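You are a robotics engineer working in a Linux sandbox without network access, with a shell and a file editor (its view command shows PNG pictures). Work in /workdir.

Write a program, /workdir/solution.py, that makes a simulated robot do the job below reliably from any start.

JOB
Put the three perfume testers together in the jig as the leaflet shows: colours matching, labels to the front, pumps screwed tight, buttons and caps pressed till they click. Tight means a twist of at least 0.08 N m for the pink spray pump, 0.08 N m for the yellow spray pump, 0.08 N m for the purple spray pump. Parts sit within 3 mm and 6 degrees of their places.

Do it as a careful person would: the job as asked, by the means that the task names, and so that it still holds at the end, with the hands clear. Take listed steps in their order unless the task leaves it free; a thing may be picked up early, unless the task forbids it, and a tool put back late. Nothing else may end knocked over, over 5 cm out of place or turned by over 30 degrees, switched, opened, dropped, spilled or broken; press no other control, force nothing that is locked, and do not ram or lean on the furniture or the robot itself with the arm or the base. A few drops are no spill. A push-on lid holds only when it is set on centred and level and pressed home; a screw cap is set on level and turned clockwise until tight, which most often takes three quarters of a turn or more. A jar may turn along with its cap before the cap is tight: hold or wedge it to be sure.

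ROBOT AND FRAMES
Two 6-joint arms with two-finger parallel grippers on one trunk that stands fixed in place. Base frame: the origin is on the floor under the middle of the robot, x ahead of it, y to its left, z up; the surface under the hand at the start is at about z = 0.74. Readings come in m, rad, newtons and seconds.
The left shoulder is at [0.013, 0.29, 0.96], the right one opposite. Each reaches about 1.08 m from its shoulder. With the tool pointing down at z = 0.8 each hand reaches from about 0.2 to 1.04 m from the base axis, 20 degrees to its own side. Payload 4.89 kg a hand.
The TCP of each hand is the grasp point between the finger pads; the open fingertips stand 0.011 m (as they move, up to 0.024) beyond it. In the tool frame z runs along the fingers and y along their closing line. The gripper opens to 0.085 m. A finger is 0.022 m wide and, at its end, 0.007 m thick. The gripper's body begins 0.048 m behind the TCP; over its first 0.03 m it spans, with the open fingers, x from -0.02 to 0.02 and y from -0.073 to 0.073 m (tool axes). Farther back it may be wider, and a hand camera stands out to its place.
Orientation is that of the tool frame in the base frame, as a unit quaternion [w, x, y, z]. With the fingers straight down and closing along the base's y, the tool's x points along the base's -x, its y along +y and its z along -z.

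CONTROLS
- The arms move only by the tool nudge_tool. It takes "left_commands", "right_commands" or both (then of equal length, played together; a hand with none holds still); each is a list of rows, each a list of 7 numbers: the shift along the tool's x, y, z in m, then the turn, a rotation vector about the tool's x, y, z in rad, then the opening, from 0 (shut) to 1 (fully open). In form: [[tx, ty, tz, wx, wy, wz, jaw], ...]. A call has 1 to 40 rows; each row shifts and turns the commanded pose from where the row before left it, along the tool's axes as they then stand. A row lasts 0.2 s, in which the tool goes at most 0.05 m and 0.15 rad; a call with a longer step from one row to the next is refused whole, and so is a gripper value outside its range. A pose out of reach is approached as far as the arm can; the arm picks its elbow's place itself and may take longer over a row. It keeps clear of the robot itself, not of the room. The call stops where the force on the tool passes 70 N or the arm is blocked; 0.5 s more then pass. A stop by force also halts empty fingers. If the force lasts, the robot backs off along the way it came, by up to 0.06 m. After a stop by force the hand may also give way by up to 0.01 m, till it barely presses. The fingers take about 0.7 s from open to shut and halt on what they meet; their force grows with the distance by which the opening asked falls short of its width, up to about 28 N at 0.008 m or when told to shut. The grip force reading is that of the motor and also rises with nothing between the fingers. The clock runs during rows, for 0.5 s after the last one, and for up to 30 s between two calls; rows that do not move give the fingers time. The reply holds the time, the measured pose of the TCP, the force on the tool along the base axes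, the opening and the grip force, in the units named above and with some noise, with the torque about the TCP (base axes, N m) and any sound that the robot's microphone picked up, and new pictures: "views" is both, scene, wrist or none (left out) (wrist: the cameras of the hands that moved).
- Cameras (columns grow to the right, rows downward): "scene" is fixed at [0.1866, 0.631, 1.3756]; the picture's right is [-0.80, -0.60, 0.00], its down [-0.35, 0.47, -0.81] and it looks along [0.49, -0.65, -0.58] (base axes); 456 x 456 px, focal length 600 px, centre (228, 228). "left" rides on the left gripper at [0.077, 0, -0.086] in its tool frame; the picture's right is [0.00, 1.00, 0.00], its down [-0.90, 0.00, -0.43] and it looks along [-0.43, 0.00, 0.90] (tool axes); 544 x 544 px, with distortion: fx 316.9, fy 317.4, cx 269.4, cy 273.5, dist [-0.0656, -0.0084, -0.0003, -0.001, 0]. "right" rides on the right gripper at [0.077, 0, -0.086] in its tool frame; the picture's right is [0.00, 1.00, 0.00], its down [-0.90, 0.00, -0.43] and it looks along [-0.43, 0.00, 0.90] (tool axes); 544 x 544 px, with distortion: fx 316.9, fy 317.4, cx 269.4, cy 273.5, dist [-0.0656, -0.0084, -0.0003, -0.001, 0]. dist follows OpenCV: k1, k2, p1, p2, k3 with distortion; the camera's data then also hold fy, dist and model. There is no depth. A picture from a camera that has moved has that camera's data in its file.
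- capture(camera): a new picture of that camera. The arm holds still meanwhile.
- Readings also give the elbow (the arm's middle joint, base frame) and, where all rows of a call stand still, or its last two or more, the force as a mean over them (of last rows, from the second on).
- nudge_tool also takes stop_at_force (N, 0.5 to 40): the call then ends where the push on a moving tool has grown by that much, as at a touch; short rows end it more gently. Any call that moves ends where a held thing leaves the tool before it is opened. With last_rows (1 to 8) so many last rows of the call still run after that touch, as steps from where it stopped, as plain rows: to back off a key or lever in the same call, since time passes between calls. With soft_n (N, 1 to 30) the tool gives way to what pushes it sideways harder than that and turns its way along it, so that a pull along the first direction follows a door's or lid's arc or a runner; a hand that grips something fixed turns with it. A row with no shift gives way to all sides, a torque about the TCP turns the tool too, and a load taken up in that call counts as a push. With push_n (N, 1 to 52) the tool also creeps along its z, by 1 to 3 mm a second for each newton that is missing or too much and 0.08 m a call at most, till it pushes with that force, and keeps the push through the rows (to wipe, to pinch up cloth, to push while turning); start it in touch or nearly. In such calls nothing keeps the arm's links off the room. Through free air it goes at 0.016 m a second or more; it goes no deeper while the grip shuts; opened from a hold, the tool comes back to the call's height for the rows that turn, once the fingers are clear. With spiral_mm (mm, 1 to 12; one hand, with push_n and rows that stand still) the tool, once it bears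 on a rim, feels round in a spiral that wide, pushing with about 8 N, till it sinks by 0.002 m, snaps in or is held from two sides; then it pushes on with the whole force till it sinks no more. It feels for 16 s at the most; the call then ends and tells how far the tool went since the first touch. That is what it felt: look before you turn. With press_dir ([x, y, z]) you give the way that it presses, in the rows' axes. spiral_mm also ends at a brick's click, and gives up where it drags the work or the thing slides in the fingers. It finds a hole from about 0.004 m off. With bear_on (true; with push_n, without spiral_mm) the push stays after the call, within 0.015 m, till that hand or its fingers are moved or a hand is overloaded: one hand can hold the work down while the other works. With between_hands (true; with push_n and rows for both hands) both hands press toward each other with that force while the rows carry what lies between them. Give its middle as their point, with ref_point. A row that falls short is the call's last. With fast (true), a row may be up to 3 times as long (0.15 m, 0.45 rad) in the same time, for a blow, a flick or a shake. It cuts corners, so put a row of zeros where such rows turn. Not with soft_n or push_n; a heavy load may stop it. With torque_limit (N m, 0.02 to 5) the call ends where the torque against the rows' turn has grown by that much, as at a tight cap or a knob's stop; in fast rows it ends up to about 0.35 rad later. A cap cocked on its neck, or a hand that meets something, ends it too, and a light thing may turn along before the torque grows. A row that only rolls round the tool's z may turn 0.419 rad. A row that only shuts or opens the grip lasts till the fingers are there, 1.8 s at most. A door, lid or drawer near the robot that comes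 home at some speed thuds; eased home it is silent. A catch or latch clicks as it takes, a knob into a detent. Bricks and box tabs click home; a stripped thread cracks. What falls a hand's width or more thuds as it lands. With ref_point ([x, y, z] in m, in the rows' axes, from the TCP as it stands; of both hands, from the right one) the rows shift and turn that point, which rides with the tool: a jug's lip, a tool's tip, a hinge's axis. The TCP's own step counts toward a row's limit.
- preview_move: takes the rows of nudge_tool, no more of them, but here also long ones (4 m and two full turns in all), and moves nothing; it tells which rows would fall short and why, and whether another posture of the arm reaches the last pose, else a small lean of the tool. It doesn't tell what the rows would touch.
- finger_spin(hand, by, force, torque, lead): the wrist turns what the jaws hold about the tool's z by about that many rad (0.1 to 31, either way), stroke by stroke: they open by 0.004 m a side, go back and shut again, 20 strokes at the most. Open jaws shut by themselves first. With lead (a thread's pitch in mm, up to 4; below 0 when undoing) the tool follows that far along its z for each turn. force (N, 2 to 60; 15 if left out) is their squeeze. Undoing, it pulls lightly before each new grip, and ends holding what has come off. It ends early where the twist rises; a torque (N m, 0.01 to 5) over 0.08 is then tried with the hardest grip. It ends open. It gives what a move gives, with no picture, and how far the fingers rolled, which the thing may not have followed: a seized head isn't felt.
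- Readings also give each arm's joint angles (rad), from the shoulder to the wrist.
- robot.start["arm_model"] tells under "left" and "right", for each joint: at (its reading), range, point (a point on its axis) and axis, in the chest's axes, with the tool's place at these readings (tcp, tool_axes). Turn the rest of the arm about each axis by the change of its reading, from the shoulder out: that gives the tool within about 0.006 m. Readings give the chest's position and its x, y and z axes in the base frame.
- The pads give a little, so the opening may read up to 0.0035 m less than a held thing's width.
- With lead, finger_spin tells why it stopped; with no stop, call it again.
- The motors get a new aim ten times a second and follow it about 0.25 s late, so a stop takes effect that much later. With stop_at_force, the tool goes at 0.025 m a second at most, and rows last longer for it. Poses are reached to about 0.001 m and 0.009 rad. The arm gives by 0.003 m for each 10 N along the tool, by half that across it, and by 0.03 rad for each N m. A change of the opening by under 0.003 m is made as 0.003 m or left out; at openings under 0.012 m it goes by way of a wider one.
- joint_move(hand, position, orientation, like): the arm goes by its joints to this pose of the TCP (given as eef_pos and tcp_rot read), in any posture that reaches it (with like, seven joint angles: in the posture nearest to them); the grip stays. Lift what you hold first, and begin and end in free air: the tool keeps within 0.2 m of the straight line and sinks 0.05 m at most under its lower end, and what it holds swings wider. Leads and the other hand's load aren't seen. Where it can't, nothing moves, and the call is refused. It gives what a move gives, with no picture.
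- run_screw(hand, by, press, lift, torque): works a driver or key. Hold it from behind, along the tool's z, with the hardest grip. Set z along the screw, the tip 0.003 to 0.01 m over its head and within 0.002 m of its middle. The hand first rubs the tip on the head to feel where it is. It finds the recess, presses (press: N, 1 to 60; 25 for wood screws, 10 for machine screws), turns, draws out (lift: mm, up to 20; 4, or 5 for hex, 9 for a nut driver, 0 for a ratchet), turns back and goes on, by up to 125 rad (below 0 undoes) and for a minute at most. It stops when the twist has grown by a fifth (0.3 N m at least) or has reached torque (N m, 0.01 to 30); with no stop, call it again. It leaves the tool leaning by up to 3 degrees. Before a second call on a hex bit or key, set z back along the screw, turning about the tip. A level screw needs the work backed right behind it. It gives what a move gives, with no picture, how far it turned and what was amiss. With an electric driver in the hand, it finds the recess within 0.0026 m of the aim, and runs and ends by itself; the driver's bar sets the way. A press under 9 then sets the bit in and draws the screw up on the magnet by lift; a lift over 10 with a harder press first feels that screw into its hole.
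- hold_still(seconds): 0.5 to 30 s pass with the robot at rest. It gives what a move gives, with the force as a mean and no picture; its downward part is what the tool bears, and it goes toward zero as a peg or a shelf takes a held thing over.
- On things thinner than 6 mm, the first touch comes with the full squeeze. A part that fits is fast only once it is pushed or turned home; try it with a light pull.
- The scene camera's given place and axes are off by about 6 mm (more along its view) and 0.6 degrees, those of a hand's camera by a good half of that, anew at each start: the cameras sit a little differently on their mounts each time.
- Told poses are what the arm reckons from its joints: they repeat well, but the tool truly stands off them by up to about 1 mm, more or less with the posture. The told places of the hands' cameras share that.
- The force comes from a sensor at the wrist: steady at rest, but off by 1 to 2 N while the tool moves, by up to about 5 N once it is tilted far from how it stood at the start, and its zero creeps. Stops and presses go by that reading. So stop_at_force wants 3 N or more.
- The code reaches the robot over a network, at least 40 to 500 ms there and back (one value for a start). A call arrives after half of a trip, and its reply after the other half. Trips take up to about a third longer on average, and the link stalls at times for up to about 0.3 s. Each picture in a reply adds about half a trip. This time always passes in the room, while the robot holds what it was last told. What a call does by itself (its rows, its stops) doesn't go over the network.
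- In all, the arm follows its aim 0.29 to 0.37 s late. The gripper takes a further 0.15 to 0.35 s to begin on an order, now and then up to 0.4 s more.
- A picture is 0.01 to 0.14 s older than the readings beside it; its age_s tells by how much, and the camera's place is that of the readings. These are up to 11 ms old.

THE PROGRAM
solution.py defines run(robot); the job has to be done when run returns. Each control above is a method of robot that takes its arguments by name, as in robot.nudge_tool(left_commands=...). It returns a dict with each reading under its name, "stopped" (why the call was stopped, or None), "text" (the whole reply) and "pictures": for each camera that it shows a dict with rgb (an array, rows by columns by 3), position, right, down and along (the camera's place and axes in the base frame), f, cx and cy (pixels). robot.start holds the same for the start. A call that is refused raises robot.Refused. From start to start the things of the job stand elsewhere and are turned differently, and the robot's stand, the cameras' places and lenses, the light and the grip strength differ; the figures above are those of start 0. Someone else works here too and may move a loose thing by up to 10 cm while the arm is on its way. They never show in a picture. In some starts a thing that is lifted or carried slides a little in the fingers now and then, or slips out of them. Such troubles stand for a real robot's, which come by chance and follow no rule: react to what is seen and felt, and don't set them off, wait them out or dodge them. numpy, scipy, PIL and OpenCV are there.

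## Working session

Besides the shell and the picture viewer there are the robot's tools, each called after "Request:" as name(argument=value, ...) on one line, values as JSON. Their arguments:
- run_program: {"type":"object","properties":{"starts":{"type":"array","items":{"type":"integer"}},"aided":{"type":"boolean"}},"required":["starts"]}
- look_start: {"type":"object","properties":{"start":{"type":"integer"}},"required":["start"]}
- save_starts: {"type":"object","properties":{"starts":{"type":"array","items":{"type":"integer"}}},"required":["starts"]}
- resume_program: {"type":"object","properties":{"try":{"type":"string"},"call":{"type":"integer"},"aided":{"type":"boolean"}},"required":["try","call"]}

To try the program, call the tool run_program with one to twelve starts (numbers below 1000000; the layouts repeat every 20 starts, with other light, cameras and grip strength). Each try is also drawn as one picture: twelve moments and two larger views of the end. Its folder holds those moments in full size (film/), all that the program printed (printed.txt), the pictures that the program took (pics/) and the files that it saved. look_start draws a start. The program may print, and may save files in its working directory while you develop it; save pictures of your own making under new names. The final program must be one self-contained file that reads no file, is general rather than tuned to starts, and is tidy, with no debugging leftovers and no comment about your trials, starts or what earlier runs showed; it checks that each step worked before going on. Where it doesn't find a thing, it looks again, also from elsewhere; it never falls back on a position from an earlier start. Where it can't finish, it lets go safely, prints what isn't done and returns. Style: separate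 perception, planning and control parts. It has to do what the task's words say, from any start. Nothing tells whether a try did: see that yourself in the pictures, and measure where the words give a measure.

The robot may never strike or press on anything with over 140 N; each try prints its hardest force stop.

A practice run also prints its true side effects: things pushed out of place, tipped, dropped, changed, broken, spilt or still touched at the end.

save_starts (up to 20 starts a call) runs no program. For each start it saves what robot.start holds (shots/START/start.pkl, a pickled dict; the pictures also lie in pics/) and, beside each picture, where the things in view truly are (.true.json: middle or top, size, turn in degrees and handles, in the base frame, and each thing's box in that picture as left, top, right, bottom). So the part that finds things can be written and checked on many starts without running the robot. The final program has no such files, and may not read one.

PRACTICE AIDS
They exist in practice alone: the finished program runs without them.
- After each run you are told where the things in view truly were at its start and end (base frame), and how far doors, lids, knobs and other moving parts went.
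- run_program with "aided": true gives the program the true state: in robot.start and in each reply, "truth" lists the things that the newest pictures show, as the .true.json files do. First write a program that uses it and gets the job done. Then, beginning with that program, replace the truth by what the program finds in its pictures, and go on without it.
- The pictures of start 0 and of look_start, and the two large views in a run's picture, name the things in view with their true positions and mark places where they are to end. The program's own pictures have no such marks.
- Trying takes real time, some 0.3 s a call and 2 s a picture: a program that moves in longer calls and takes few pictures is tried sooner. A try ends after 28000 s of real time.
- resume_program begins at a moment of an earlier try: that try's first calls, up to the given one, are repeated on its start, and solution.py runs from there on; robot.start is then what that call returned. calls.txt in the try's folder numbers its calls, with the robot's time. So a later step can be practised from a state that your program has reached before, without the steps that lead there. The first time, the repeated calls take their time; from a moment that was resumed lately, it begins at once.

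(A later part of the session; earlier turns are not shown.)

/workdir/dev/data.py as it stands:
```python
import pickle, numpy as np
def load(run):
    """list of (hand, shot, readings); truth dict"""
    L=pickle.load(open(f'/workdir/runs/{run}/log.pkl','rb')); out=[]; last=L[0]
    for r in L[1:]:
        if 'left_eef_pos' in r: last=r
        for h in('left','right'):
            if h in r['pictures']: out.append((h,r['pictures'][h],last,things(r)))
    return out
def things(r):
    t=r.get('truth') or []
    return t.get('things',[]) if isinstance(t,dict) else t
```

```bash
cd /workdir && cat src/30_plan.py src/40_control.py
```

```text
# ---------------------------------------------------------------------------
# Planning
# ---------------------------------------------------------------------------

SIDE = {"left": 1.0, "right": -1.0}
ARM_BASE = np.array([0.06, 0.42, 0.96])  # the left arm's; the right one's is opposite
UPPER_ARM, FOREARM, WRIST_ASIDE, WRIST_LINK, HAND_LENGTH = 0.425, 0.392, 0.134, 0.1, 0.242
MAX_STRETCH, MAX_ROLL, MAX_LEAN = 0.803, 2.95, 1.05
CAMERA_MOUNT = np.array([0.077, 0.0, -0.086])
OPEN = 0.085
RELEASE = 0.012  # how much wider than a part the fingers open to let it go
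HOVER = 0.05  # height over a grasp from which the part is looked at
SIGHTING = 0.04  # height over the first touch from which the tester is looked at
YAWS = np.arange(-12, 12) * np.pi / 12


def bearing(hand, wrist):
    """The heading of the plane in which the arm bends to put its wrist there."""
    offset = wrist - ARM_BASE * (1, SIDE[hand], 1)
    return heading(offset) + np.arcsin(np.clip(SIDE[hand] * WRIST_ASIDE / norm(offset[..., :2]), -1, 1))


def unwound(hand, stances):
    """The same stances, with their yaws within the wrist's one turn."""
    stances = np.array(stances, float)
    wrist = stances[..., :3] - HAND_LENGTH * tool_axes(stances[..., 3], stances[..., 4])[..., 2]
    plane = bearing(hand, wrist)
    stances[..., 3] = plane + wrap(stances[..., 3] - plane)
    return stances


def posture(hand, stances):
    """Whether the arm reaches the stances, how far it stretches, and points of its links."""
    axes = tool_axes(stances[..., 3], stances[..., 4])
    wrist = stances[..., :3] - HAND_LENGTH * axes[..., 2]
    plane = bearing(hand, wrist)
    normal = np.stack([-np.sin(plane), np.cos(plane), 0 * plane], -1)
    link = np.cross(axes[..., 2], normal)
    link /= norm(link)[..., None]
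    roll = np.arctan2((axes[..., 1] * -link).sum(-1), (axes[..., 0] * -link).sum(-1))
    roll += 2 * np.pi * np.round((stances[..., 3] - plane - roll) / (2 * np.pi))
    joint = wrist - WRIST_LINK * link
    span = joint + SIDE[hand] * WRIST_ASIDE * normal - ARM_BASE * (1, SIDE[hand], 1)
    stretch = norm(span)[..., None]
    near = (FOREARM ** 2 - UPPER_ARM ** 2 + stretch ** 2) / (2 * stretch)
    bend = np.sqrt(np.maximum(FOREARM ** 2 - near ** 2, 0))
    forearm = (bend * np.cross(span, normal) - near * span) / stretch
    forearm_end = joint + SIDE[hand] * 0.127 * normal
    points = [wrist, joint, forearm_end] + [forearm_end + share * forearm for share in (0.25, 0.5)]
    reached = (stretch[..., 0] < MAX_STRETCH) & (stretch[..., 0] > 0.22) & (abs(roll) < MAX_ROLL)
    return reached, stretch[..., 0], np.stack(points, -2)


def hand_spheres(gap):
    """Rows of x, y, z and radius in the tool frame: the fingertips', and all the others."""
    tip, face = finger_reach(gap), gap / 2
    tips, rest = [], [(0, 0, -0.1, 0.05), (0, 0, -0.16, 0.068), (0.083, 0, -0.098, 0.036)]
    for side in (-1, 1):
        tips += [(x, side * (face + 0.004), tip - back, 0.0045)
                 for x in (-0.007, 0, 0.007) for back in (0.004, 0.013, 0.024)]
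        rest += [(0, side * (face + 0.007), tip - 0.028, 0.009),
                 (0, side * (face + 0.012), tip - 0.046, 0.013),
                 (0, side * (face + 0.026), tip - 0.056, 0.012),
                 (0, side * 0.05, -0.075, 0.026)]
    return np.array(tips), np.array(rest)


@dataclass
class Grasp:
    hand: str
    stance: np.ndarray
    opening: float
    rest: Pose = None  # where the part has to be set down on its way, if anywhere


class Planner:
    """Chooses grasps, looks and routes that the arms reach and that touch nothing."""

    def __init__(self, world):
        self.world = world

    def clearance(self, hand, stances, gap, without=(), load=None):
        """The least free space round the arm and its load; -1 where it doesn't reach."""
        reached, _, links = posture(hand, stances)
        tips, rest = hand_spheres(gap)
        carried = np.zeros((0, 4)) if load is None else np.c_[load, np.zeros(len(load))]
        spheres = np.r_[tips, rest, carried]
        axes = tool_axes(stances[..., 3], stances[..., 4])
        points = np.concatenate(
            [stances[..., None, :3] + spheres[:, :3] @ np.swapaxes(axes, -1, -2), links], -2)
        radii = np.r_[spheres[:, 3], np.full(links.shape[-2], 0.075)]
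        free = np.full(reached.shape, -1.0)
        points = points[reached]
        over_table = (points[..., 2] - TABLE - radii)[..., len(tips):]
        free[reached] = np.minimum((self.world.distance(points, without) - radii).min(-1),
                                   over_table.min(-1) + 0.003)
        return free

    def effort(self, hand, stances, gap, without, rise):
        """The cost of coming straight down to stances; infinite where that can't be done."""
        column = np.stack([raised(stances, share * rise) for share in (0.0, 0.25, 0.5, 1.0)])
        free = self.clearance(hand, column, gap, without).min(0)
        stretch = posture(hand, stances)[1]
        roll = abs(stances[..., 3] - bearing(hand, stances[..., :3]))
        lean = abs(stances[..., 4])
        cost = (2 * ramp(free, 0.014, 0.002) + ramp(stretch, 0.75, MAX_STRETCH) + 0.08 * roll
                + ramp(roll, 2.6, MAX_ROLL) + 0.4 * ramp(lean, 0.1, 0.2) + 1.5 * lean ** 2)
        return np.where((free > 0.002) & (lean < MAX_LEAN), cost, np.inf)

    def route(self, hand, start, goal, gap, without=(), load=None):
        """Stances that lead up, across and down from start to goal, or None."""
        levels = (0.0, 0.84, 0.87, 0.9, 0.93, 0.96, 1.0, 1.06)
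        paths = []
        for first in sorted({max(start[2], level) for level in levels}):
            for last in sorted({max(goal[2], level) for level in levels}):
                a, b = raised(start, first - start[2]), raised(goal, last - goal[2])
                inward = (a + b) / 2
                inward[[0, 2]] = min(inward[0], 0.6), max(first, last)
                paths += [np.array([start, a, b, goal]), np.array([start, a, inward, b, goal])]
        paths.sort(key=lambda path: norm(np.diff(path[:, :3], axis=0)).sum() + 0.01 * len(path))
        for margin in (0.022, 0.008):
            for path in paths:
                across = np.concatenate([np.linspace(a, b, 20) for a, b in zip(path[1:-2], path[2:-1])])
                if self.clearance(hand, across, gap, without, load).min() > margin:
                    return path[1:]
        return None

    def grasps(self, part, pose):
        """Stances in which the pads close across a part, level and clear of its support."""
        kind = part.kind
        if abs(pose.axis[2]) < 0.7:
            yaws = heading(pose.axis) + np.array([0, np.pi])
        else:
            yaws = pose.yaw + (YAWS[::6] if kind is BOTTLE else YAWS)
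        pitches = (0.0, -0.22, 0.22, -0.44, 0.44, 0.6, 0.7, 0.79, 0.88, 0.97)
        yaw, pitch = np.array([(yaw, pitch) for yaw in yaws for pitch in pitches]).T
        return self.grasp_stances(part, pose, yaw, pitch)

    @staticmethod
    def grasp_stances(part, pose, yaw, pitch):
        kind = part.kind
        grip = pose(kind.grip * Z)
        support = pose.p[2] if pose.axis[2] > 0.7 else TABLE
        toward_corner = np.clip(pitch / 0.7, -1, 1)
        dip = 0.011 * (1 - abs(toward_corner)) * abs(np.sin(pitch))
        depth = np.minimum(kind.depth, grip[2] - support - 0.0025 - dip)
        axes = tool_axes(yaw, pitch)
        pad_end = finger_reach(kind.width) * axes[..., 2] - 0.011 * toward_corner[..., None] * axes[..., 0]
        return np.concatenate([grip - depth[..., None] * Z - pad_end, np.stack([yaw, pitch], -1)], -1)

    @staticmethod
    def stances_for(hand, hold, place, yaws, lean=0.0):
        """Stances that put a held part's origin at a place, leaning it by lean from upright."""
        pitch = wrap(np.arctan2(hold.axis[0], -hold.axis[2]) + lean)
        yaws = np.atleast_1d(yaws)
        tcp = place - tool_axes(yaws, pitch) @ hold.p
        return unwound(hand, np.c_[tcp, yaws, np.full(len(yaws), pitch)])

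    def fitting(self, hand, part, hold, seat):
        """The best stance that puts a held part at its seat, and its cost."""
        yaws = seat.yaw + heading(hold.R[1]) - np.pi / 2 if part.kind is BOTTLE else YAWS
        stances = self.stances_for(hand, hold, seat.p, yaws)
        tester = tuple(p for p in self.world.parts if p is part or (p.fitted and p.tester == part.tester))
        cost = self.effort(hand, stances, part.kind.width + RELEASE, tester, part.kind.entry + SIGHTING)
        return stances[cost.argmin()], cost.min()

    def pickings(self, part, pose):
        """All the grasps that can be made, with their costs, the cheapest first."""
        without = (part, BLOCK) if part.kind is PUMP and pose.axis[2] > 0.7 else (part,)
        options = []
        for hand in HANDS:
            stances = unwound(hand, self.grasps(part, pose))
            across = ramp(SIDE[hand] * pose.p[1], 0.15, -0.15)
            for slack, extra in ((0.02, 0.0), (0.009, 1.0)):
                opening = part.kind.width + slack
                costs = self.effort(hand, stances, opening, without, HOVER) + across + extra
                options += [(cost, Grasp(hand, stance, opening))
                            for cost, stance in zip(costs, stances) if np.isfinite(cost)]
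        return sorted(options, key=lambda option: option[0])

    def direct_grasp(self, part, pose):
        """The best grasp from which the part can go straight onto its tester, or None."""
        seat, best, least = self.world.pocket(part.tester, part.kind.seat), None, np.inf
        for cost, grasp in self.pickings(part, pose):
            if cost >= least:
                break
            cost += self.fitting(grasp.hand, part, tool_pose(grasp.stance).inverse() @ pose, seat)[1]
            if cost < least:
                best, least = grasp, cost
        return best

    def rests(self, hand, part, hold, near):
        """Stances that set a held part down on free table, with its poses, the best first."""
        spots = np.stack(np.mgrid[0.46:0.8:0.06, -0.36:0.43:0.06, TABLE:TABLE:1j], -1).reshape(-1, 3)
        spots = spots[self.world.distance(spots + 0.015 * Z, (part,)) > 0.07]
        spots = spots[np.argsort(norm(spots - near) + norm(spots - (0.6, 0.2 * SIDE[hand], TABLE)))[:6]]
        kind, options = part.kind, []
        ways = [] if kind is PUMP else [(0.0, 0.0, 0.0)]
        ways += [] if kind is BOTTLE else [(lean, kind.width / 2, 1.0) for lean in (-np.pi / 2, np.pi / 2)]
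        for lean, height, extra in ways:
            stances = np.concatenate(
                [self.stances_for(hand, hold, spot + height * Z, YAWS[::2], lean) for spot in spots])
            costs = self.effort(hand, stances, kind.width + RELEASE, (part,), HOVER)
            options += zip(costs + extra + norm(stances[:, :3] - near), stances)
        options.sort(key=lambda option: option[0])
        return [(stance, tool_pose(stance) @ hold) for cost, stance in options if np.isfinite(cost)]

    def grasp(self, part):
        """A grasp that takes a part to its tester, or else to a better place on the table."""
        direct = self.direct_grasp(part, part.pose)
        if direct:
            return direct
        for _, grasp in self.pickings(part, part.pose)[:12]:
            hold = tool_pose(grasp.stance).inverse() @ part.pose
            for _, rest in self.rests(grasp.hand, part, hold, part.pose.p)[:24]:
                if self.direct_grasp(part, rest):
                    return replace(grasp, rest=rest)
        return None

    def look(self, point, side, slant, hands=HANDS):
        """A hand and stance whose camera sees a point from a side, at a slant from upright."""
        options = np.array([(side + turned, distance, 2 * abs(turned) + 5 * distance)
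                            for turned in (0, -0.3, 0.3, -0.6, 0.6) for distance in (0.24, 0.29, 0.35)])
        sides, distance, cost = options.T
        eyes = point + distance[:, None] * np.c_[
            np.sin(slant) * np.cos(sides), np.sin(slant) * np.sin(sides), np.full(len(sides), np.cos(slant))]
        tcp = eyes - tool_axes(sides + np.pi, 0.0) @ CAMERA_MOUNT
        best = (np.inf, None)
        for hand in hands:
            stances = unwound(hand, np.c_[tcp, sides + np.pi, 0 * sides])
            total = np.where(self.clearance(hand, stances, OPEN) > 0.025,
                             cost + 2 * ramp(SIDE[hand] * point[1], 0.1, -0.2), np.inf)
            if total.min() < best[0]:
                best = (total.min(), (hand, stances[total.argmin()]))
        return best[1]


# ---------------------------------------------------------------------------
# Control
# ---------------------------------------------------------------------------

class Setback(Exception):
    """A step did not work out; it may be tried again."""


class Arm:
    """Moves one arm by stances, and takes the pictures of its camera."""

    def __init__(self, robot, hand):
        self.robot, self.hand, self.camera = robot, hand, Camera()
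        self.reply = robot.start
        self.opening = self.gap
        self.aim = self.stance = None
        self._take_measured()

    @property
    def gap(self):
        return self.reply[f"{self.hand}_finger_gap"]

    @property
    def tool(self):
        w, x, y, z = self.reply[f"{self.hand}_tcp_rot"]
        return Pose(np.array(self.reply[f"{self.hand}_eef_pos"]), Rotation.from_quat([x, y, z, w]).as_matrix())

    def _take_measured(self):
        """Goes on from the measured pose, after the arm has left the commanded one."""
        self.aim = self.tool
        axes = self.aim.R
        self.stance = unwound(self.hand, np.r_[
            self.aim.p, heading(axes[:, 1]) - np.pi / 2, np.arctan2(axes[2, 0], -axes[2, 2])])

    def _row_to(self, pose):
        step = self.aim.inverse() @ pose
        self.aim = pose
        return [*map(float, step.p), *map(float, turn_vector(step.R)), min(float(self.opening) / OPEN, 1.0)]

    def _send(self, rows, **options):
        for first in range(0, len(rows), 40):
            self.reply = self.robot.nudge_tool(**{f"{self.hand}_commands": rows[first:first + 40]}, **options)
            if self.reply["stopped"]:
                self._take_measured()
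                return False
        return True

    def move(self, path, step=0.035, rest=1, **options):
        """Goes through stances; False if it was stopped on the way."""
        rows = []
        for goal in np.atleast_2d(path):
            change = goal - self.stance
            count = int(np.ceil(max(norm(change[:3]) / step, norm(change[3:]) / 0.12)))
            rows += [self._row_to(tool_pose(stance))
                     for stance in np.linspace(self.stance, goal, count + 1)[1:]]
            self.stance = goal
        rows += [self._row_to(tool_pose(self.stance)) for _ in range(max(rest, not rows))]
        if not self._send(rows, **options):
            return False
        miss = self.tool.p - self.aim.p
        twist = turn_vector(self.tool.R @ self.aim.R.T)
        if norm(miss) > 0.012 or norm(twist) > 0.06:
            self._take_measured()
            return False
        self.aim = self.aim.moved((0.9 if norm(miss) > 0.0015 else 0.4) * miss, 0.4 * twist)
        return True

    def go(self, path, **options):
        if not self.move(path, **options):
            raise Setback(f"the {self.hand} arm was held up")

    def settle(self, stance, within):
        """Goes to a stance and corrects until the TCP is that close to it sideways."""
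        for _ in range(7):
            self.go(stance)
            if norm((self.tool.p - stance[:3])[:2]) < within:
                break

    def press(self, stance, force):
        """Creeps toward a stance until something pushes back; True if something did."""
        return not self.move(stance, step=0.02, rest=0, stop_at_force=force)

    def set_opening(self, opening):
        self.opening = opening
        self._send([self._row_to(self.aim)])
        return self.gap

    def feel_in(self, force):
        """Feels round for the hole under a held part, and pushes it down into it."""
        self._send([self._row_to(self.aim)] * 5, push_n=force, spiral_mm=4,
                   press_dir=[float(value) for value in -self.aim.R[2]])
        self._take_measured()

    def spin(self, angle, **options):
        """Turns what is between the fingers; gives how far they rolled."""
        self.reply = self.robot.finger_spin(hand=self.hand, by=angle, **options)
        self.opening = self.gap
        self._take_measured()
        return abs(self.reply.get("fingers rolled", 0.0))

    def heard_click(self):
        return any(sound in str(self.reply.get("heard")) for sound in ("snap", "click"))

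    def look(self):
        shot = self.robot.capture(camera=self.hand)["pictures"][self.hand]
        return Picture(shot, self.camera, self.tool, self.gap)
```

```bash
cd /workdir && cat src/50_job.py dev/trace.py dev/lib.py
```

```text
# ---------------------------------------------------------------------------
# The job
# ---------------------------------------------------------------------------

SURVEY = {"left": [(0.56, 0.1), (0.8, 0.14), (0.82, 0.42), (0.55, 0.4)],
          "right": [(0.56, -0.1), (0.8, -0.14), (0.8, -0.34), (0.55, -0.34)]}
SURVEY_HEIGHT = 1.04  # the fingers clear the leaflet
PARKED = {hand: np.array([0.45, 0.48 * SIDE[hand], SURVEY_HEIGHT, 0.0, 0.0]) for hand in HANDS}
TIGHT = 0.13  # N m; the job asks for 0.08
ATTEMPTS = 8


class Job:
    def __init__(self, robot):
        self.world = World()
        self.planner = Planner(self.world)
        self.arms = {hand: Arm(robot, hand) for hand in HANDS}
        self.active = None  # the arm that is out over the table
        self.pictures = []  # the latest ones, for as long as nothing has moved
        self.held = self.hold = None  # the part in the active hand, and its pose in the tool

    # ---- moving about

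    def park(self, arm):
        self.travel(arm, PARKED[arm.hand], OPEN)
        self.active = None

    def use(self, hand):
        arm = self.arms[hand]
        if self.active not in (None, arm):
            self.park(self.active)
        self.active = arm
        return arm

    def travel(self, arm, goal, opening=None, rest=1):
        """Goes to a stance by a free route, with what the hand holds."""
        without, load = (), None
        if self.held:
            without = (self.held,)
            load = self.hold(np.concatenate(
                [box(s.half_x + s.radius, s.half_y + s.radius, s.low, s.high) for s in self.held.kind.solids]))
        path = self.planner.route(arm.hand, arm.stance, goal, max(arm.gap, opening or 0), without, load)
        if path is None:
            raise Setback(f"no free way for the {arm.hand} arm")
        if opening is not None and abs(opening - arm.opening) > 0.001:
            if path[0][2] > arm.stance[2]:
                arm.go(path[0], rest=0)
            arm.opening, rest = opening, max(rest, 3)
        arm.go(path, rest=rest)

    def look_from(self, hand, stance):
        arm = self.use(hand)
        self.travel(arm, stance, OPEN, rest=2)
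        self.pictures = self.pictures[-11:] + [arm.look()]
        return self.pictures[-1]

    def look_at(self, point, side, slant):
        view = self.planner.look(point, side, slant)
        return view and self.look_from(*view)

    # ---- finding the things

    def survey(self, shift=(0.0, 0.0)):
        """Pictures of the whole table from above."""
        self.pictures = []
        for hand in HANDS:
            for x, y in SURVEY[hand]:
                self.look_from(hand, np.array([x + shift[0], y + shift[1], SURVEY_HEIGHT, 0.0, 0.0]))
        return self.pictures

    def find_fixtures(self):
        for shift in ((0, 0), (-0.07, 0.04), (-0.03, -0.05)):
            pictures = self.survey(shift)
            for fixture in (JIG, BLOCK, LEAFLET):
                pose = self.world.fixtures.get(fixture) or find_fixture(pictures, fixture)
                if pose:
                    self.world.fixtures[fixture] = pose
            if len(self.world.fixtures) == 3:
                return
        raise Setback("the jig, the pump block and the leaflet were not all found")

    def calibrate_cameras(self):
        survey, jigs = list(self.pictures), []
        for hand in reversed(HANDS):
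            arm, jig = self.use(hand), self.world.fixtures[JIG]
            pictures = [picture for picture in survey if picture.camera is arm.camera]
            for ahead, aside, height, roll in ((0.02, 0.08, 0.87, 0.0), (0.02, -0.08, 0.87, 0.0), (0.0, 0.0, 0.88, 1.4),
                                               (0.0, 0.0, 0.9, 2.7), (0.0, 0.0, 0.9, -2.7), (0.0, 0.0, 0.88, -1.4)):
                place = jig(np.array([ahead, aside, height - TABLE]))
                stance = np.r_[place, roll and bearing(hand, place) + roll, 0.0]
                if self.planner.clearance(hand, stance[None], OPEN)[0] > 0.025:
                    pictures.append(self.look_from(hand, stance))
            jig = calibrate(arm.camera, pictures, jig)
            if agreement(pictures, JIG.pieces, JIG.colour, jig)[1] < 0.6:
                raise Setback(f"the {hand} camera's pictures of the jig don't agree")
            arm.camera.calibrated = True
            jigs.append(jig)
        self.world.fixtures[JIG] = upright(*(jigs[0].p + jigs[1].p) / 2, (jigs[0].yaw + jigs[1].yaw) / 2)
        for picture in survey:
            picture.refresh()
        self.pictures = survey

    def find_missing(self, pictures):
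        """Looks in the pictures for the parts whose places aren't known."""
        for part in self.world.parts:
            if part.pose is None:
                found = sightings(pictures, part, self.world)
                part.pose, part.oriented = found[0][1] if found else None, False

    def search(self, part):
        for shift in ((0, 0), (-0.07, 0.04), (-0.03, -0.05)):
            if part.pose is None:
                self.find_missing(self.survey(shift))
        if part.pose is None:
            raise Setback("it was not found")

    def lose(self, part, reason):
        """Forgets a part's place, after a first look round for where it has got to."""
        place, part.pose, self.pictures = part.middle(), None, []
        for side in (np.pi, np.pi / 2):
            self.look_at(np.r_[place[:2], TABLE + 0.08], side, 0.2)
        self.find_missing(self.pictures)
        raise Setback(reason)

    def orient(self, part):
        """Looks round a part until it is seen where its label, or its open end, is."""
        if part.kind is BOTTLE:
            tried = np.zeros(4)
            while not part.oriented:
                pose, signs = turned_to_label(self.pictures, self.world, part)
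                if pose:
                    part.pose, part.oriented = pose, True
                    break
                sides = part.pose.yaw + np.pi + np.arange(4) * np.pi / 2
                quarter = (3 * abs(signs) + 0.3 * np.cos(sides) + 10 * tried).argmin()
                if tried[quarter]:
                    self.lose(part, "its label was not seen")
                tried[quarter] = 1
                self.look_again(part, sides[quarter], 0.75)
        elif part.kind is not PUMP and abs(part.pose.axis[2]) < 0.7 and not part.oriented:
            for side in heading(part.pose.axis) + np.array([0, np.pi]):
                self.look_again(part, side, 0.8)
            ways = (part.pose, end_over_end(part, part.pose))
            relief = [end_relief(self.pictures[-2:], self.world, part, pose) for pose in ways]
            note("relief", part, relief)
            part.pose = ways[np.argmax([0.25 if value is None else value for value in relief])]
        part.oriented = True

    def look_again(self, part, side, slant):
        picture = self.look_at(part.middle(), side, slant)
        if picture:
            pose = track([picture], part, part.pose)
            if pose is None or norm(part.middle(pose) - part.middle()) > 0.006:
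                self.lose(part, "it is no longer where it was")

    # ---- picking up

    def regrasp(self, part, grasp):
        """The same grasp, on the part as it has now been seen."""
        yaw = grasp.stance[3]
        if abs(part.pose.axis[2]) < 0.7:
            yaw += wrap(heading(part.pose.axis) - yaw, np.pi)
        elif part.kind is BOTTLE:
            yaw += wrap(part.pose.yaw - yaw, np.pi / 2)
        return self.planner.grasp_stances(part, part.pose, yaw, grasp.stance[4])

    def pick(self, part, grasp):
        arm = self.use(grasp.hand)
        planned = part.middle()
        self.travel(arm, raised(grasp.stance, HOVER), grasp.opening, rest=2)
        for still in range(2):
            picture = arm.look()
            pose = track([picture], part, part.pose)
            note("hover", part, pose, picture)
            if (pose is None or norm(part.middle(pose) - planned) > 0.008
                    or still and norm(part.middle(pose) - part.middle()) > 0.002):
                self.lose(part, "it is no longer where it was")
            part.pose = pose
            stance = self.regrasp(part, grasp)
            arm.settle(raised(stance, HOVER), 0.0008)
        if arm.press(stance, 6):
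            arm.go(raised(arm.stance, HOVER))
            self.lose(part, "the fingers met something")
        arm.settle(stance, 0.001)
        picture = arm.look()
        pose = track([picture], part, part.pose)
        note("last", part, pose, picture)
        if pose is None or norm(part.middle(pose) - part.middle()) > 0.003:
            arm.go(raised(stance, HOVER))
            self.lose(part, "it is not between the fingers")
        if abs(arm.set_opening(0.0) - part.kind.width) > 0.003:
            arm.set_opening(grasp.opening)
            arm.go(raised(stance, HOVER))
            self.lose(part, "the fingers did not close on it")
        hold = arm.tool.inverse() @ part.pose
        self.held, self.hold = part, hold.moved(-(hold(part.kind.grip * Z))[1] * Y)
        note("shut", part, self.hold, arm.look())
        self.pictures = []
        arm.go(raised(stance, HOVER + (0.02 if part.kind is PUMP else 0.0)), step=0.015)
        self.check_hold(arm)

    def check_hold(self, arm):
        """Makes sure that the part is still in the hand, and takes note of a slide."""
        part, picture = self.held, arm.look()
        if arm.gap < part.kind.width - 0.005:
            part.pose, self.held = arm.tool @ self.hold, None
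            self.lose(part, "it slipped from the fingers")
        hold = in_hand(picture, part, self.hold)
        note("held", part, self.hold, hold, picture)
        return picture

    def release(self, arm):
        part = self.held
        part.pose, self.held = arm.tool @ self.hold, None
        arm.set_opening(part.kind.width + RELEASE)

    def set_down(self, arm):
        """Puts the held part on a free spot of the table."""
        part = self.held
        for stance, rest in self.planner.rests(arm.hand, part, self.hold, arm.tool.p):
            if self.planner.direct_grasp(part, rest):
                break
        else:
            raise Setback("there is no place to set it down")
        self.travel(arm, raised(stance, HOVER))
        self.check_hold(arm)
        arm.press(raised(stance, -0.006), 3)
        self.release(arm)
        part.pose = rest
        arm.go(raised(arm.stance, HOVER))

    # ---- putting together

    def sight(self, picture, part):
        """Where a part has to go, going by what it is to sit on."""
        seat = self.world.pocket(part.tester, part.kind.seat)
        if part.kind is BOTTLE:
            return seat
        base = self.world.part(KINDS[KINDS.index(part.kind) - 1], part.tester)
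        pose = track([picture], base, base.pose, reaches=(5, 3, 2))
        note("sight", part, pose and (pose.p - seat.p), picture)
        if pose and norm((pose.p - seat.p)[:2]) < 0.003:
            return upright(*pose.p[:2], seat.p[2], seat.yaw)
        return seat

    def height_over(self, arm, seat):
        return arm.tool(self.hold.p)[2] - seat.p[2]

    def bring_over(self, arm, part):
        """Brings the held part exactly over its tester; gives its seat and the stance there."""
        seat = self.world.pocket(part.tester, part.kind.seat)
        stance, cost = self.planner.fitting(arm.hand, part, self.hold, seat)
        if not np.isfinite(cost):
            raise Setback("it can't be fitted as it is held")
        self.travel(arm, raised(stance, part.kind.entry + SIGHTING), rest=2)
        seat = self.sight(self.check_hold(arm), part)
        stance = self.planner.stances_for(arm.hand, self.hold, seat.p, stance[3])[0]
        arm.settle(raised(stance, part.kind.entry + 0.005), 0.0004 if part.kind is BUTTON else 0.0007)
        return seat, stance

    def insert(self, arm, part):
        for _ in range(3):
            seat, stance = self.bring_over(arm, part)
            clicks = part.kind in (BUTTON, CAP)
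            arm.press(raised(stance, -0.008), 5)
            note("touch", part, self.height_over(arm, seat), arm.reply.get("heard"))
            if clicks and not arm.heard_click() and self.height_over(arm, seat) < 0.003:
                arm.press(raised(stance, -0.012), 16)
                note("push", part, self.height_over(arm, seat), arm.reply.get("heard"))
            if arm.heard_click() if clicks else self.height_over(arm, seat) < (0.008 if part.kind is PUMP else 0.004):
                self.release(arm)
                part.pose = seat
                return
            arm.go(raised(stance, part.kind.entry + SIGHTING), step=0.015)
        raise Setback("it would not go in")

    def screw(self, arm, part):
        """Turns a pump that sits on its bottle's neck until it is tight."""
        loose = part.pose.moved(0.004 * Z)
        stance = self.planner.grasp_stances(part, loose, np.array(arm.stance[3]), np.array(0.0))
        arm.settle(stance, 0.0008)
        rolled = 0.0
        for _ in range(3):
            rolled += arm.spin(20, force=20, torque=TIGHT, lead=2)
            note("spin", part, rolled, arm.reply["stopped"], arm.tool.p - stance[:3])
            if "torque" in str(arm.reply["stopped"]):
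                return
        raise Setback("it did not come tight")

    def assemble(self, part):
        self.search(part)
        self.orient(part)
        grasp = self.planner.grasp(part)
        if grasp is None:
            self.lose(part, "no grasp reaches it")
        note("grasp", part, grasp.hand, grasp.stance, grasp.opening, grasp.rest)
        self.pick(part, grasp)
        arm = self.active
        if grasp.rest:
            return self.set_down(arm)
        self.insert(arm, part)
        if part.kind is PUMP:
            self.screw(arm, part)
        arm.go(raised(arm.stance, 0.06), step=0.02, rest=2)
        note("done", part, arm.look())
        part.fitted = True

    def let_go(self):
        if self.held:
            self.set_down(self.active)

    def run(self):
        try:
            for hand in HANDS:
                arm = self.arms[hand]
                arm.go([raised(arm.stance, max(SURVEY_HEIGHT - arm.stance[2], 0))])
            self.park(self.arms["right"])
            self.find_fixtures()
            self.calibrate_cameras()
            self.find_missing(self.pictures)
            note("survey", self.world)
            for bottle in self.world.parts[:3]:
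                if bottle.pose:
                    pose, _ = turned_to_label(self.pictures, self.world, bottle)
                    bottle.pose, bottle.oriented = pose or bottle.pose, bool(pose)
            for part in self.world.parts:
                for _ in range(ATTEMPTS):
                    try:
                        self.assemble(part)
                    except Setback as setback:
                        print(f"{part}: {setback}")
                        self.let_go()
                    if part.fitted:
                        break
                else:
                    break
            self.park(self.active)
        except Setback as setback:
            print(f"Stopping: {setback}")
        undone = [str(part) for part in self.world.parts if not part.fitted]
        print("Not done: " + ", ".join(undone) if undone else "All three testers are together.")


def run(robot):
    Job(robot).run()


# ======== development only ========
import pickle, traceback, builtins, time as _time
np.set_printoptions(precision=4, suppress=True, linewidth=200)
_LOG=[]; _NOTES=[]; _S={'n':0,'t':0,'truth':[],'job':None}
def _out(*a):
    with open('out.txt','a') as f: builtins.print(f"[{_S['n']} {_S['t']:.0f}s]",*a,file=f)
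def print(*a):
    _out('>>',*a); builtins.print(*a)
def _things(r):
    t=r.get('truth') or []
    return t.get('things',[]) if isinstance(t,dict) else t
_COLS={'rose':'pink','mimosa':'yellow','violet':'purple','spray':'white'}
def _true(part,pose,T=None):
    T=[t for t in (T or _S['truth']) if t['name'].endswith(part.kind.name) and _COLS.get(t['name'].split()[0],t['name'].split()[0])==part.colour]
    if not T or pose is None: return 'no truth'
    lo=min(s.low for s in part.kind.solids); hi=max(s.high for s in part.kind.solids); c=pose((lo+hi)/2*Z)
    t=min(T,key=lambda t:norm(c-t['centre']))
    s=f"err {((c-t['centre'])*1000).round(1)} tilt {np.degrees(np.arccos(np.clip(pose.axis[2],-1,1))):.0f}/{t['tilt']}"
    if part.kind is BOTTLE: s+=f" dyaw {wrap(np.degrees(pose.yaw)-t['yaw']-90,360):.0f}"
    elif t['tilt']>45: s+=f" dyaw {wrap(np.degrees(heading(pose.axis))-t['yaw'],360):.0f}"
    return s
def note(what,*a):
    if what=='survey':
        W=a[0]; T=[t for e in _LOG if e['call']=='capture' for t in _things(e['reply'])]
        for f,p in W.fixtures.items(): _out(f.name,p.p,round(p.yaw,4))
        for h,arm in _S['job'].arms.items(): _out('seat',h,arm.camera.seat.p*1000,turn_vector(arm.camera.seat.R)*1000)
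        for p in W.parts: _out('  ',p,p.pose and p.pose.p.round(3),_true(p,p.pose,T))
        _NOTES.append((_S['n'],what,{f.name:(p.p,p.R) for f,p in W.fixtures.items()},{h:(arm.camera.seat.p,arm.camera.seat.R,arm.camera.table_tint) for h,arm in _S['job'].arms.items()}))
        return
    part=a[0]; o=[]; pic=a[-1] if isinstance(a[-1],Picture) else None
    for x in a[1:]:
        if isinstance(x,Picture): continue
        if isinstance(x,Pose):
            if what in('held','shut'): o.append(f"[{(x.p*1000).round(1)} {np.degrees(np.arctan2(x.axis[0],-x.axis[2])):.1f} {_true(part,pic.tool@x)}]")
            else: o.append(_true(part,x))
        else: o.append(round(x,4) if isinstance(x,float) else x)
    if what=='done': o.append(_true(part,part.pose))
    _out(what,part.tester,part.kind.name,*o)
    _NOTES.append((_S['n'],what,part.kind.name,part.tester,part.pose and (part.pose.p,part.pose.R),[(x.p,x.R) for x in a[1:] if isinstance(x,Pose)]))
class _Spy:
    def __init__(s,robot): s._r=robot; s.start=robot.start; s.Refused=robot.Refused
    def __getattr__(s,name):
        def call(**k):
            r=getattr(s._r,name)(**k); _S['n']+=1; _S['t']=r.get('time_s',_S['t'])
            if _things(r): _S['truth']=_things(r)
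            _LOG.append({'n':_S['n'],'call':name,'args':k,'reply':{q:(v if q!='pictures' else {h:{a:b for a,b in p.items() if a!='rgb'} for h,p in v.items()}) for q,v in r.items()}})
            extra=[l for l in r['text'].split('\n') if l and not l.startswith(('left_','right_','chest','time_s','left joints','right joints','stopped in row','fingers rolled','strokes','stops so far'))]
            if name!='capture' and extra and extra!=['heard: snap']: _out('   !',name,[e[:200] for e in extra])
            elif r.get('stopped') and 'as was asked' not in r['stopped']: _out('   !',name,r['stopped'])
            return r
        return call
def run(robot):
    t0=_time.process_time()
    try:
        _S['job']=Job(_Spy(robot)); _S['job'].run()
    except Exception: _out(traceback.format_exc()); builtins.print('CRASH')
    _out('cpu',round(_time.process_time()-t0))
    pickle.dump({'log':_LOG,'notes':_NOTES},open('trace.pkl','wb'))
import sys,glob,os; sys.path[:0]=['/workdir/dev','/workdir']
for f in sorted(glob.glob('/workdir/src/*.py')): exec(compile(open(f).read(),f,'exec'))
from data import *; from mont import mont
np.set_printoptions(precision=4, suppress=True, linewidth=170)
def q2R(q): return Rotation.from_quat([q[1],q[2],q[3],q[0]]).as_matrix()
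def pics(run):
    cams={h:Camera() for h in HANDS}; out=[]
    for h,p,r,T in load(run):
        P=Picture(p,cams[h],Pose(np.array(r[h+'_eef_pos']),q2R(r[h+'_tcp_rot'])),r[h+'_finger_gap']); P.hand=h; P.raw=p['rgb']; P.truth=T; out.append(P)
    return out
COL={'table':(60,30,0),'white':(255,255,255),'wood':(0,80,140),'yellow':(0,255,255),'pink':(60,60,255),'purple':(255,0,150)}
def classes(P):
    im=sum(likeness(c,P.rgb)[...,None]*np.array(v) for c,v in COL.items())
    im[P.clear<1]=(0,90,0); return np.clip(im,0,255).astype(np.uint8)
class Trace:
    def __init__(s,run):
        s.run=run; d=pickle.load(open(f'/workdir/runs/{run}/trace.pkl','rb')); s.log={e['n']:e for e in d['log']}; s.notes=d['notes']
        s.cams={h:Camera() for h in HANDS}; s.fix={}
        for n in s.notes:
            if n[1]=='survey':
                s.survey_n=n[0]; s.fix={f:Pose(*n[2][f.name]) for f in (JIG,BLOCK,LEAFLET) if f.name in n[2]}
                for h,(p,R,t) in n[3].items(): c=s.cams[h]; c.seat=Pose(p,R); c.table_tint=t; c.calibrated=True
        s.shots=[n for n,e in s.log.items() if e['call']=='capture']
        fs=sorted((f for f in glob.glob(f'/workdir/runs/{run}/pics/*.png') if '/000_' not in f),key=lambda f:int(os.path.basename(f).split('_')[0])); s.files=dict(zip(s.shots,fs))
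    def pic(s,n):
        e=s.log[n]; h=e['args']['camera']; m=n
        while 'left_eef_pos' not in s.log[m]['reply']: m-=1
        r=s.log[m]['reply']; shot=dict(e['reply']['pictures'][h])
        f=s.files[n]
        shot['rgb']=cv2.imread(f)[...,::-1].copy()
        P=Picture(shot,s.cams[h],Pose(np.array(r[h+'_eef_pos']),q2R(r[h+'_tcp_rot'])),r[h+'_finger_gap']); P.hand=h; P.raw=shot['rgb']; P.truth=things(e['reply']); P.n=n
        return P
    def world(s):
        W=World(); W.fixtures=dict(s.fix); return W
KIND={k.name:k for k in KINDS}
def crop(P,pieces,col,pose,S=60,z=3,cls=False,txt=''):
    c=P.project(pose(pieces[0].vertices.mean(0))); im=cv2.getRectSubPix(classes(P) if cls else P.raw[...,::-1].copy(),(2*S+1,2*S+1),(float(c[0]),float(c[1])))
    im=cv2.resize(im,None,fx=z,fy=z,interpolation=cv2.INTER_CUBIC)
    for pc in pieces:
        e=find_edges(P,pc,col,pose,3)
        for u,s,f,o in zip(P.project(e.points),e.seen,e.found,e.offsets):
            cv2.circle(im,tuple(int(round(x)) for x in (u-c+S+.5)*z-.5),1,(0,255,0) if f and abs(o)<1.5 else (0,0,255) if s else (255,0,0),-1)
    cv2.putText(im,str(txt),(3,14),0,.5,(255,255,255))
    return im
```

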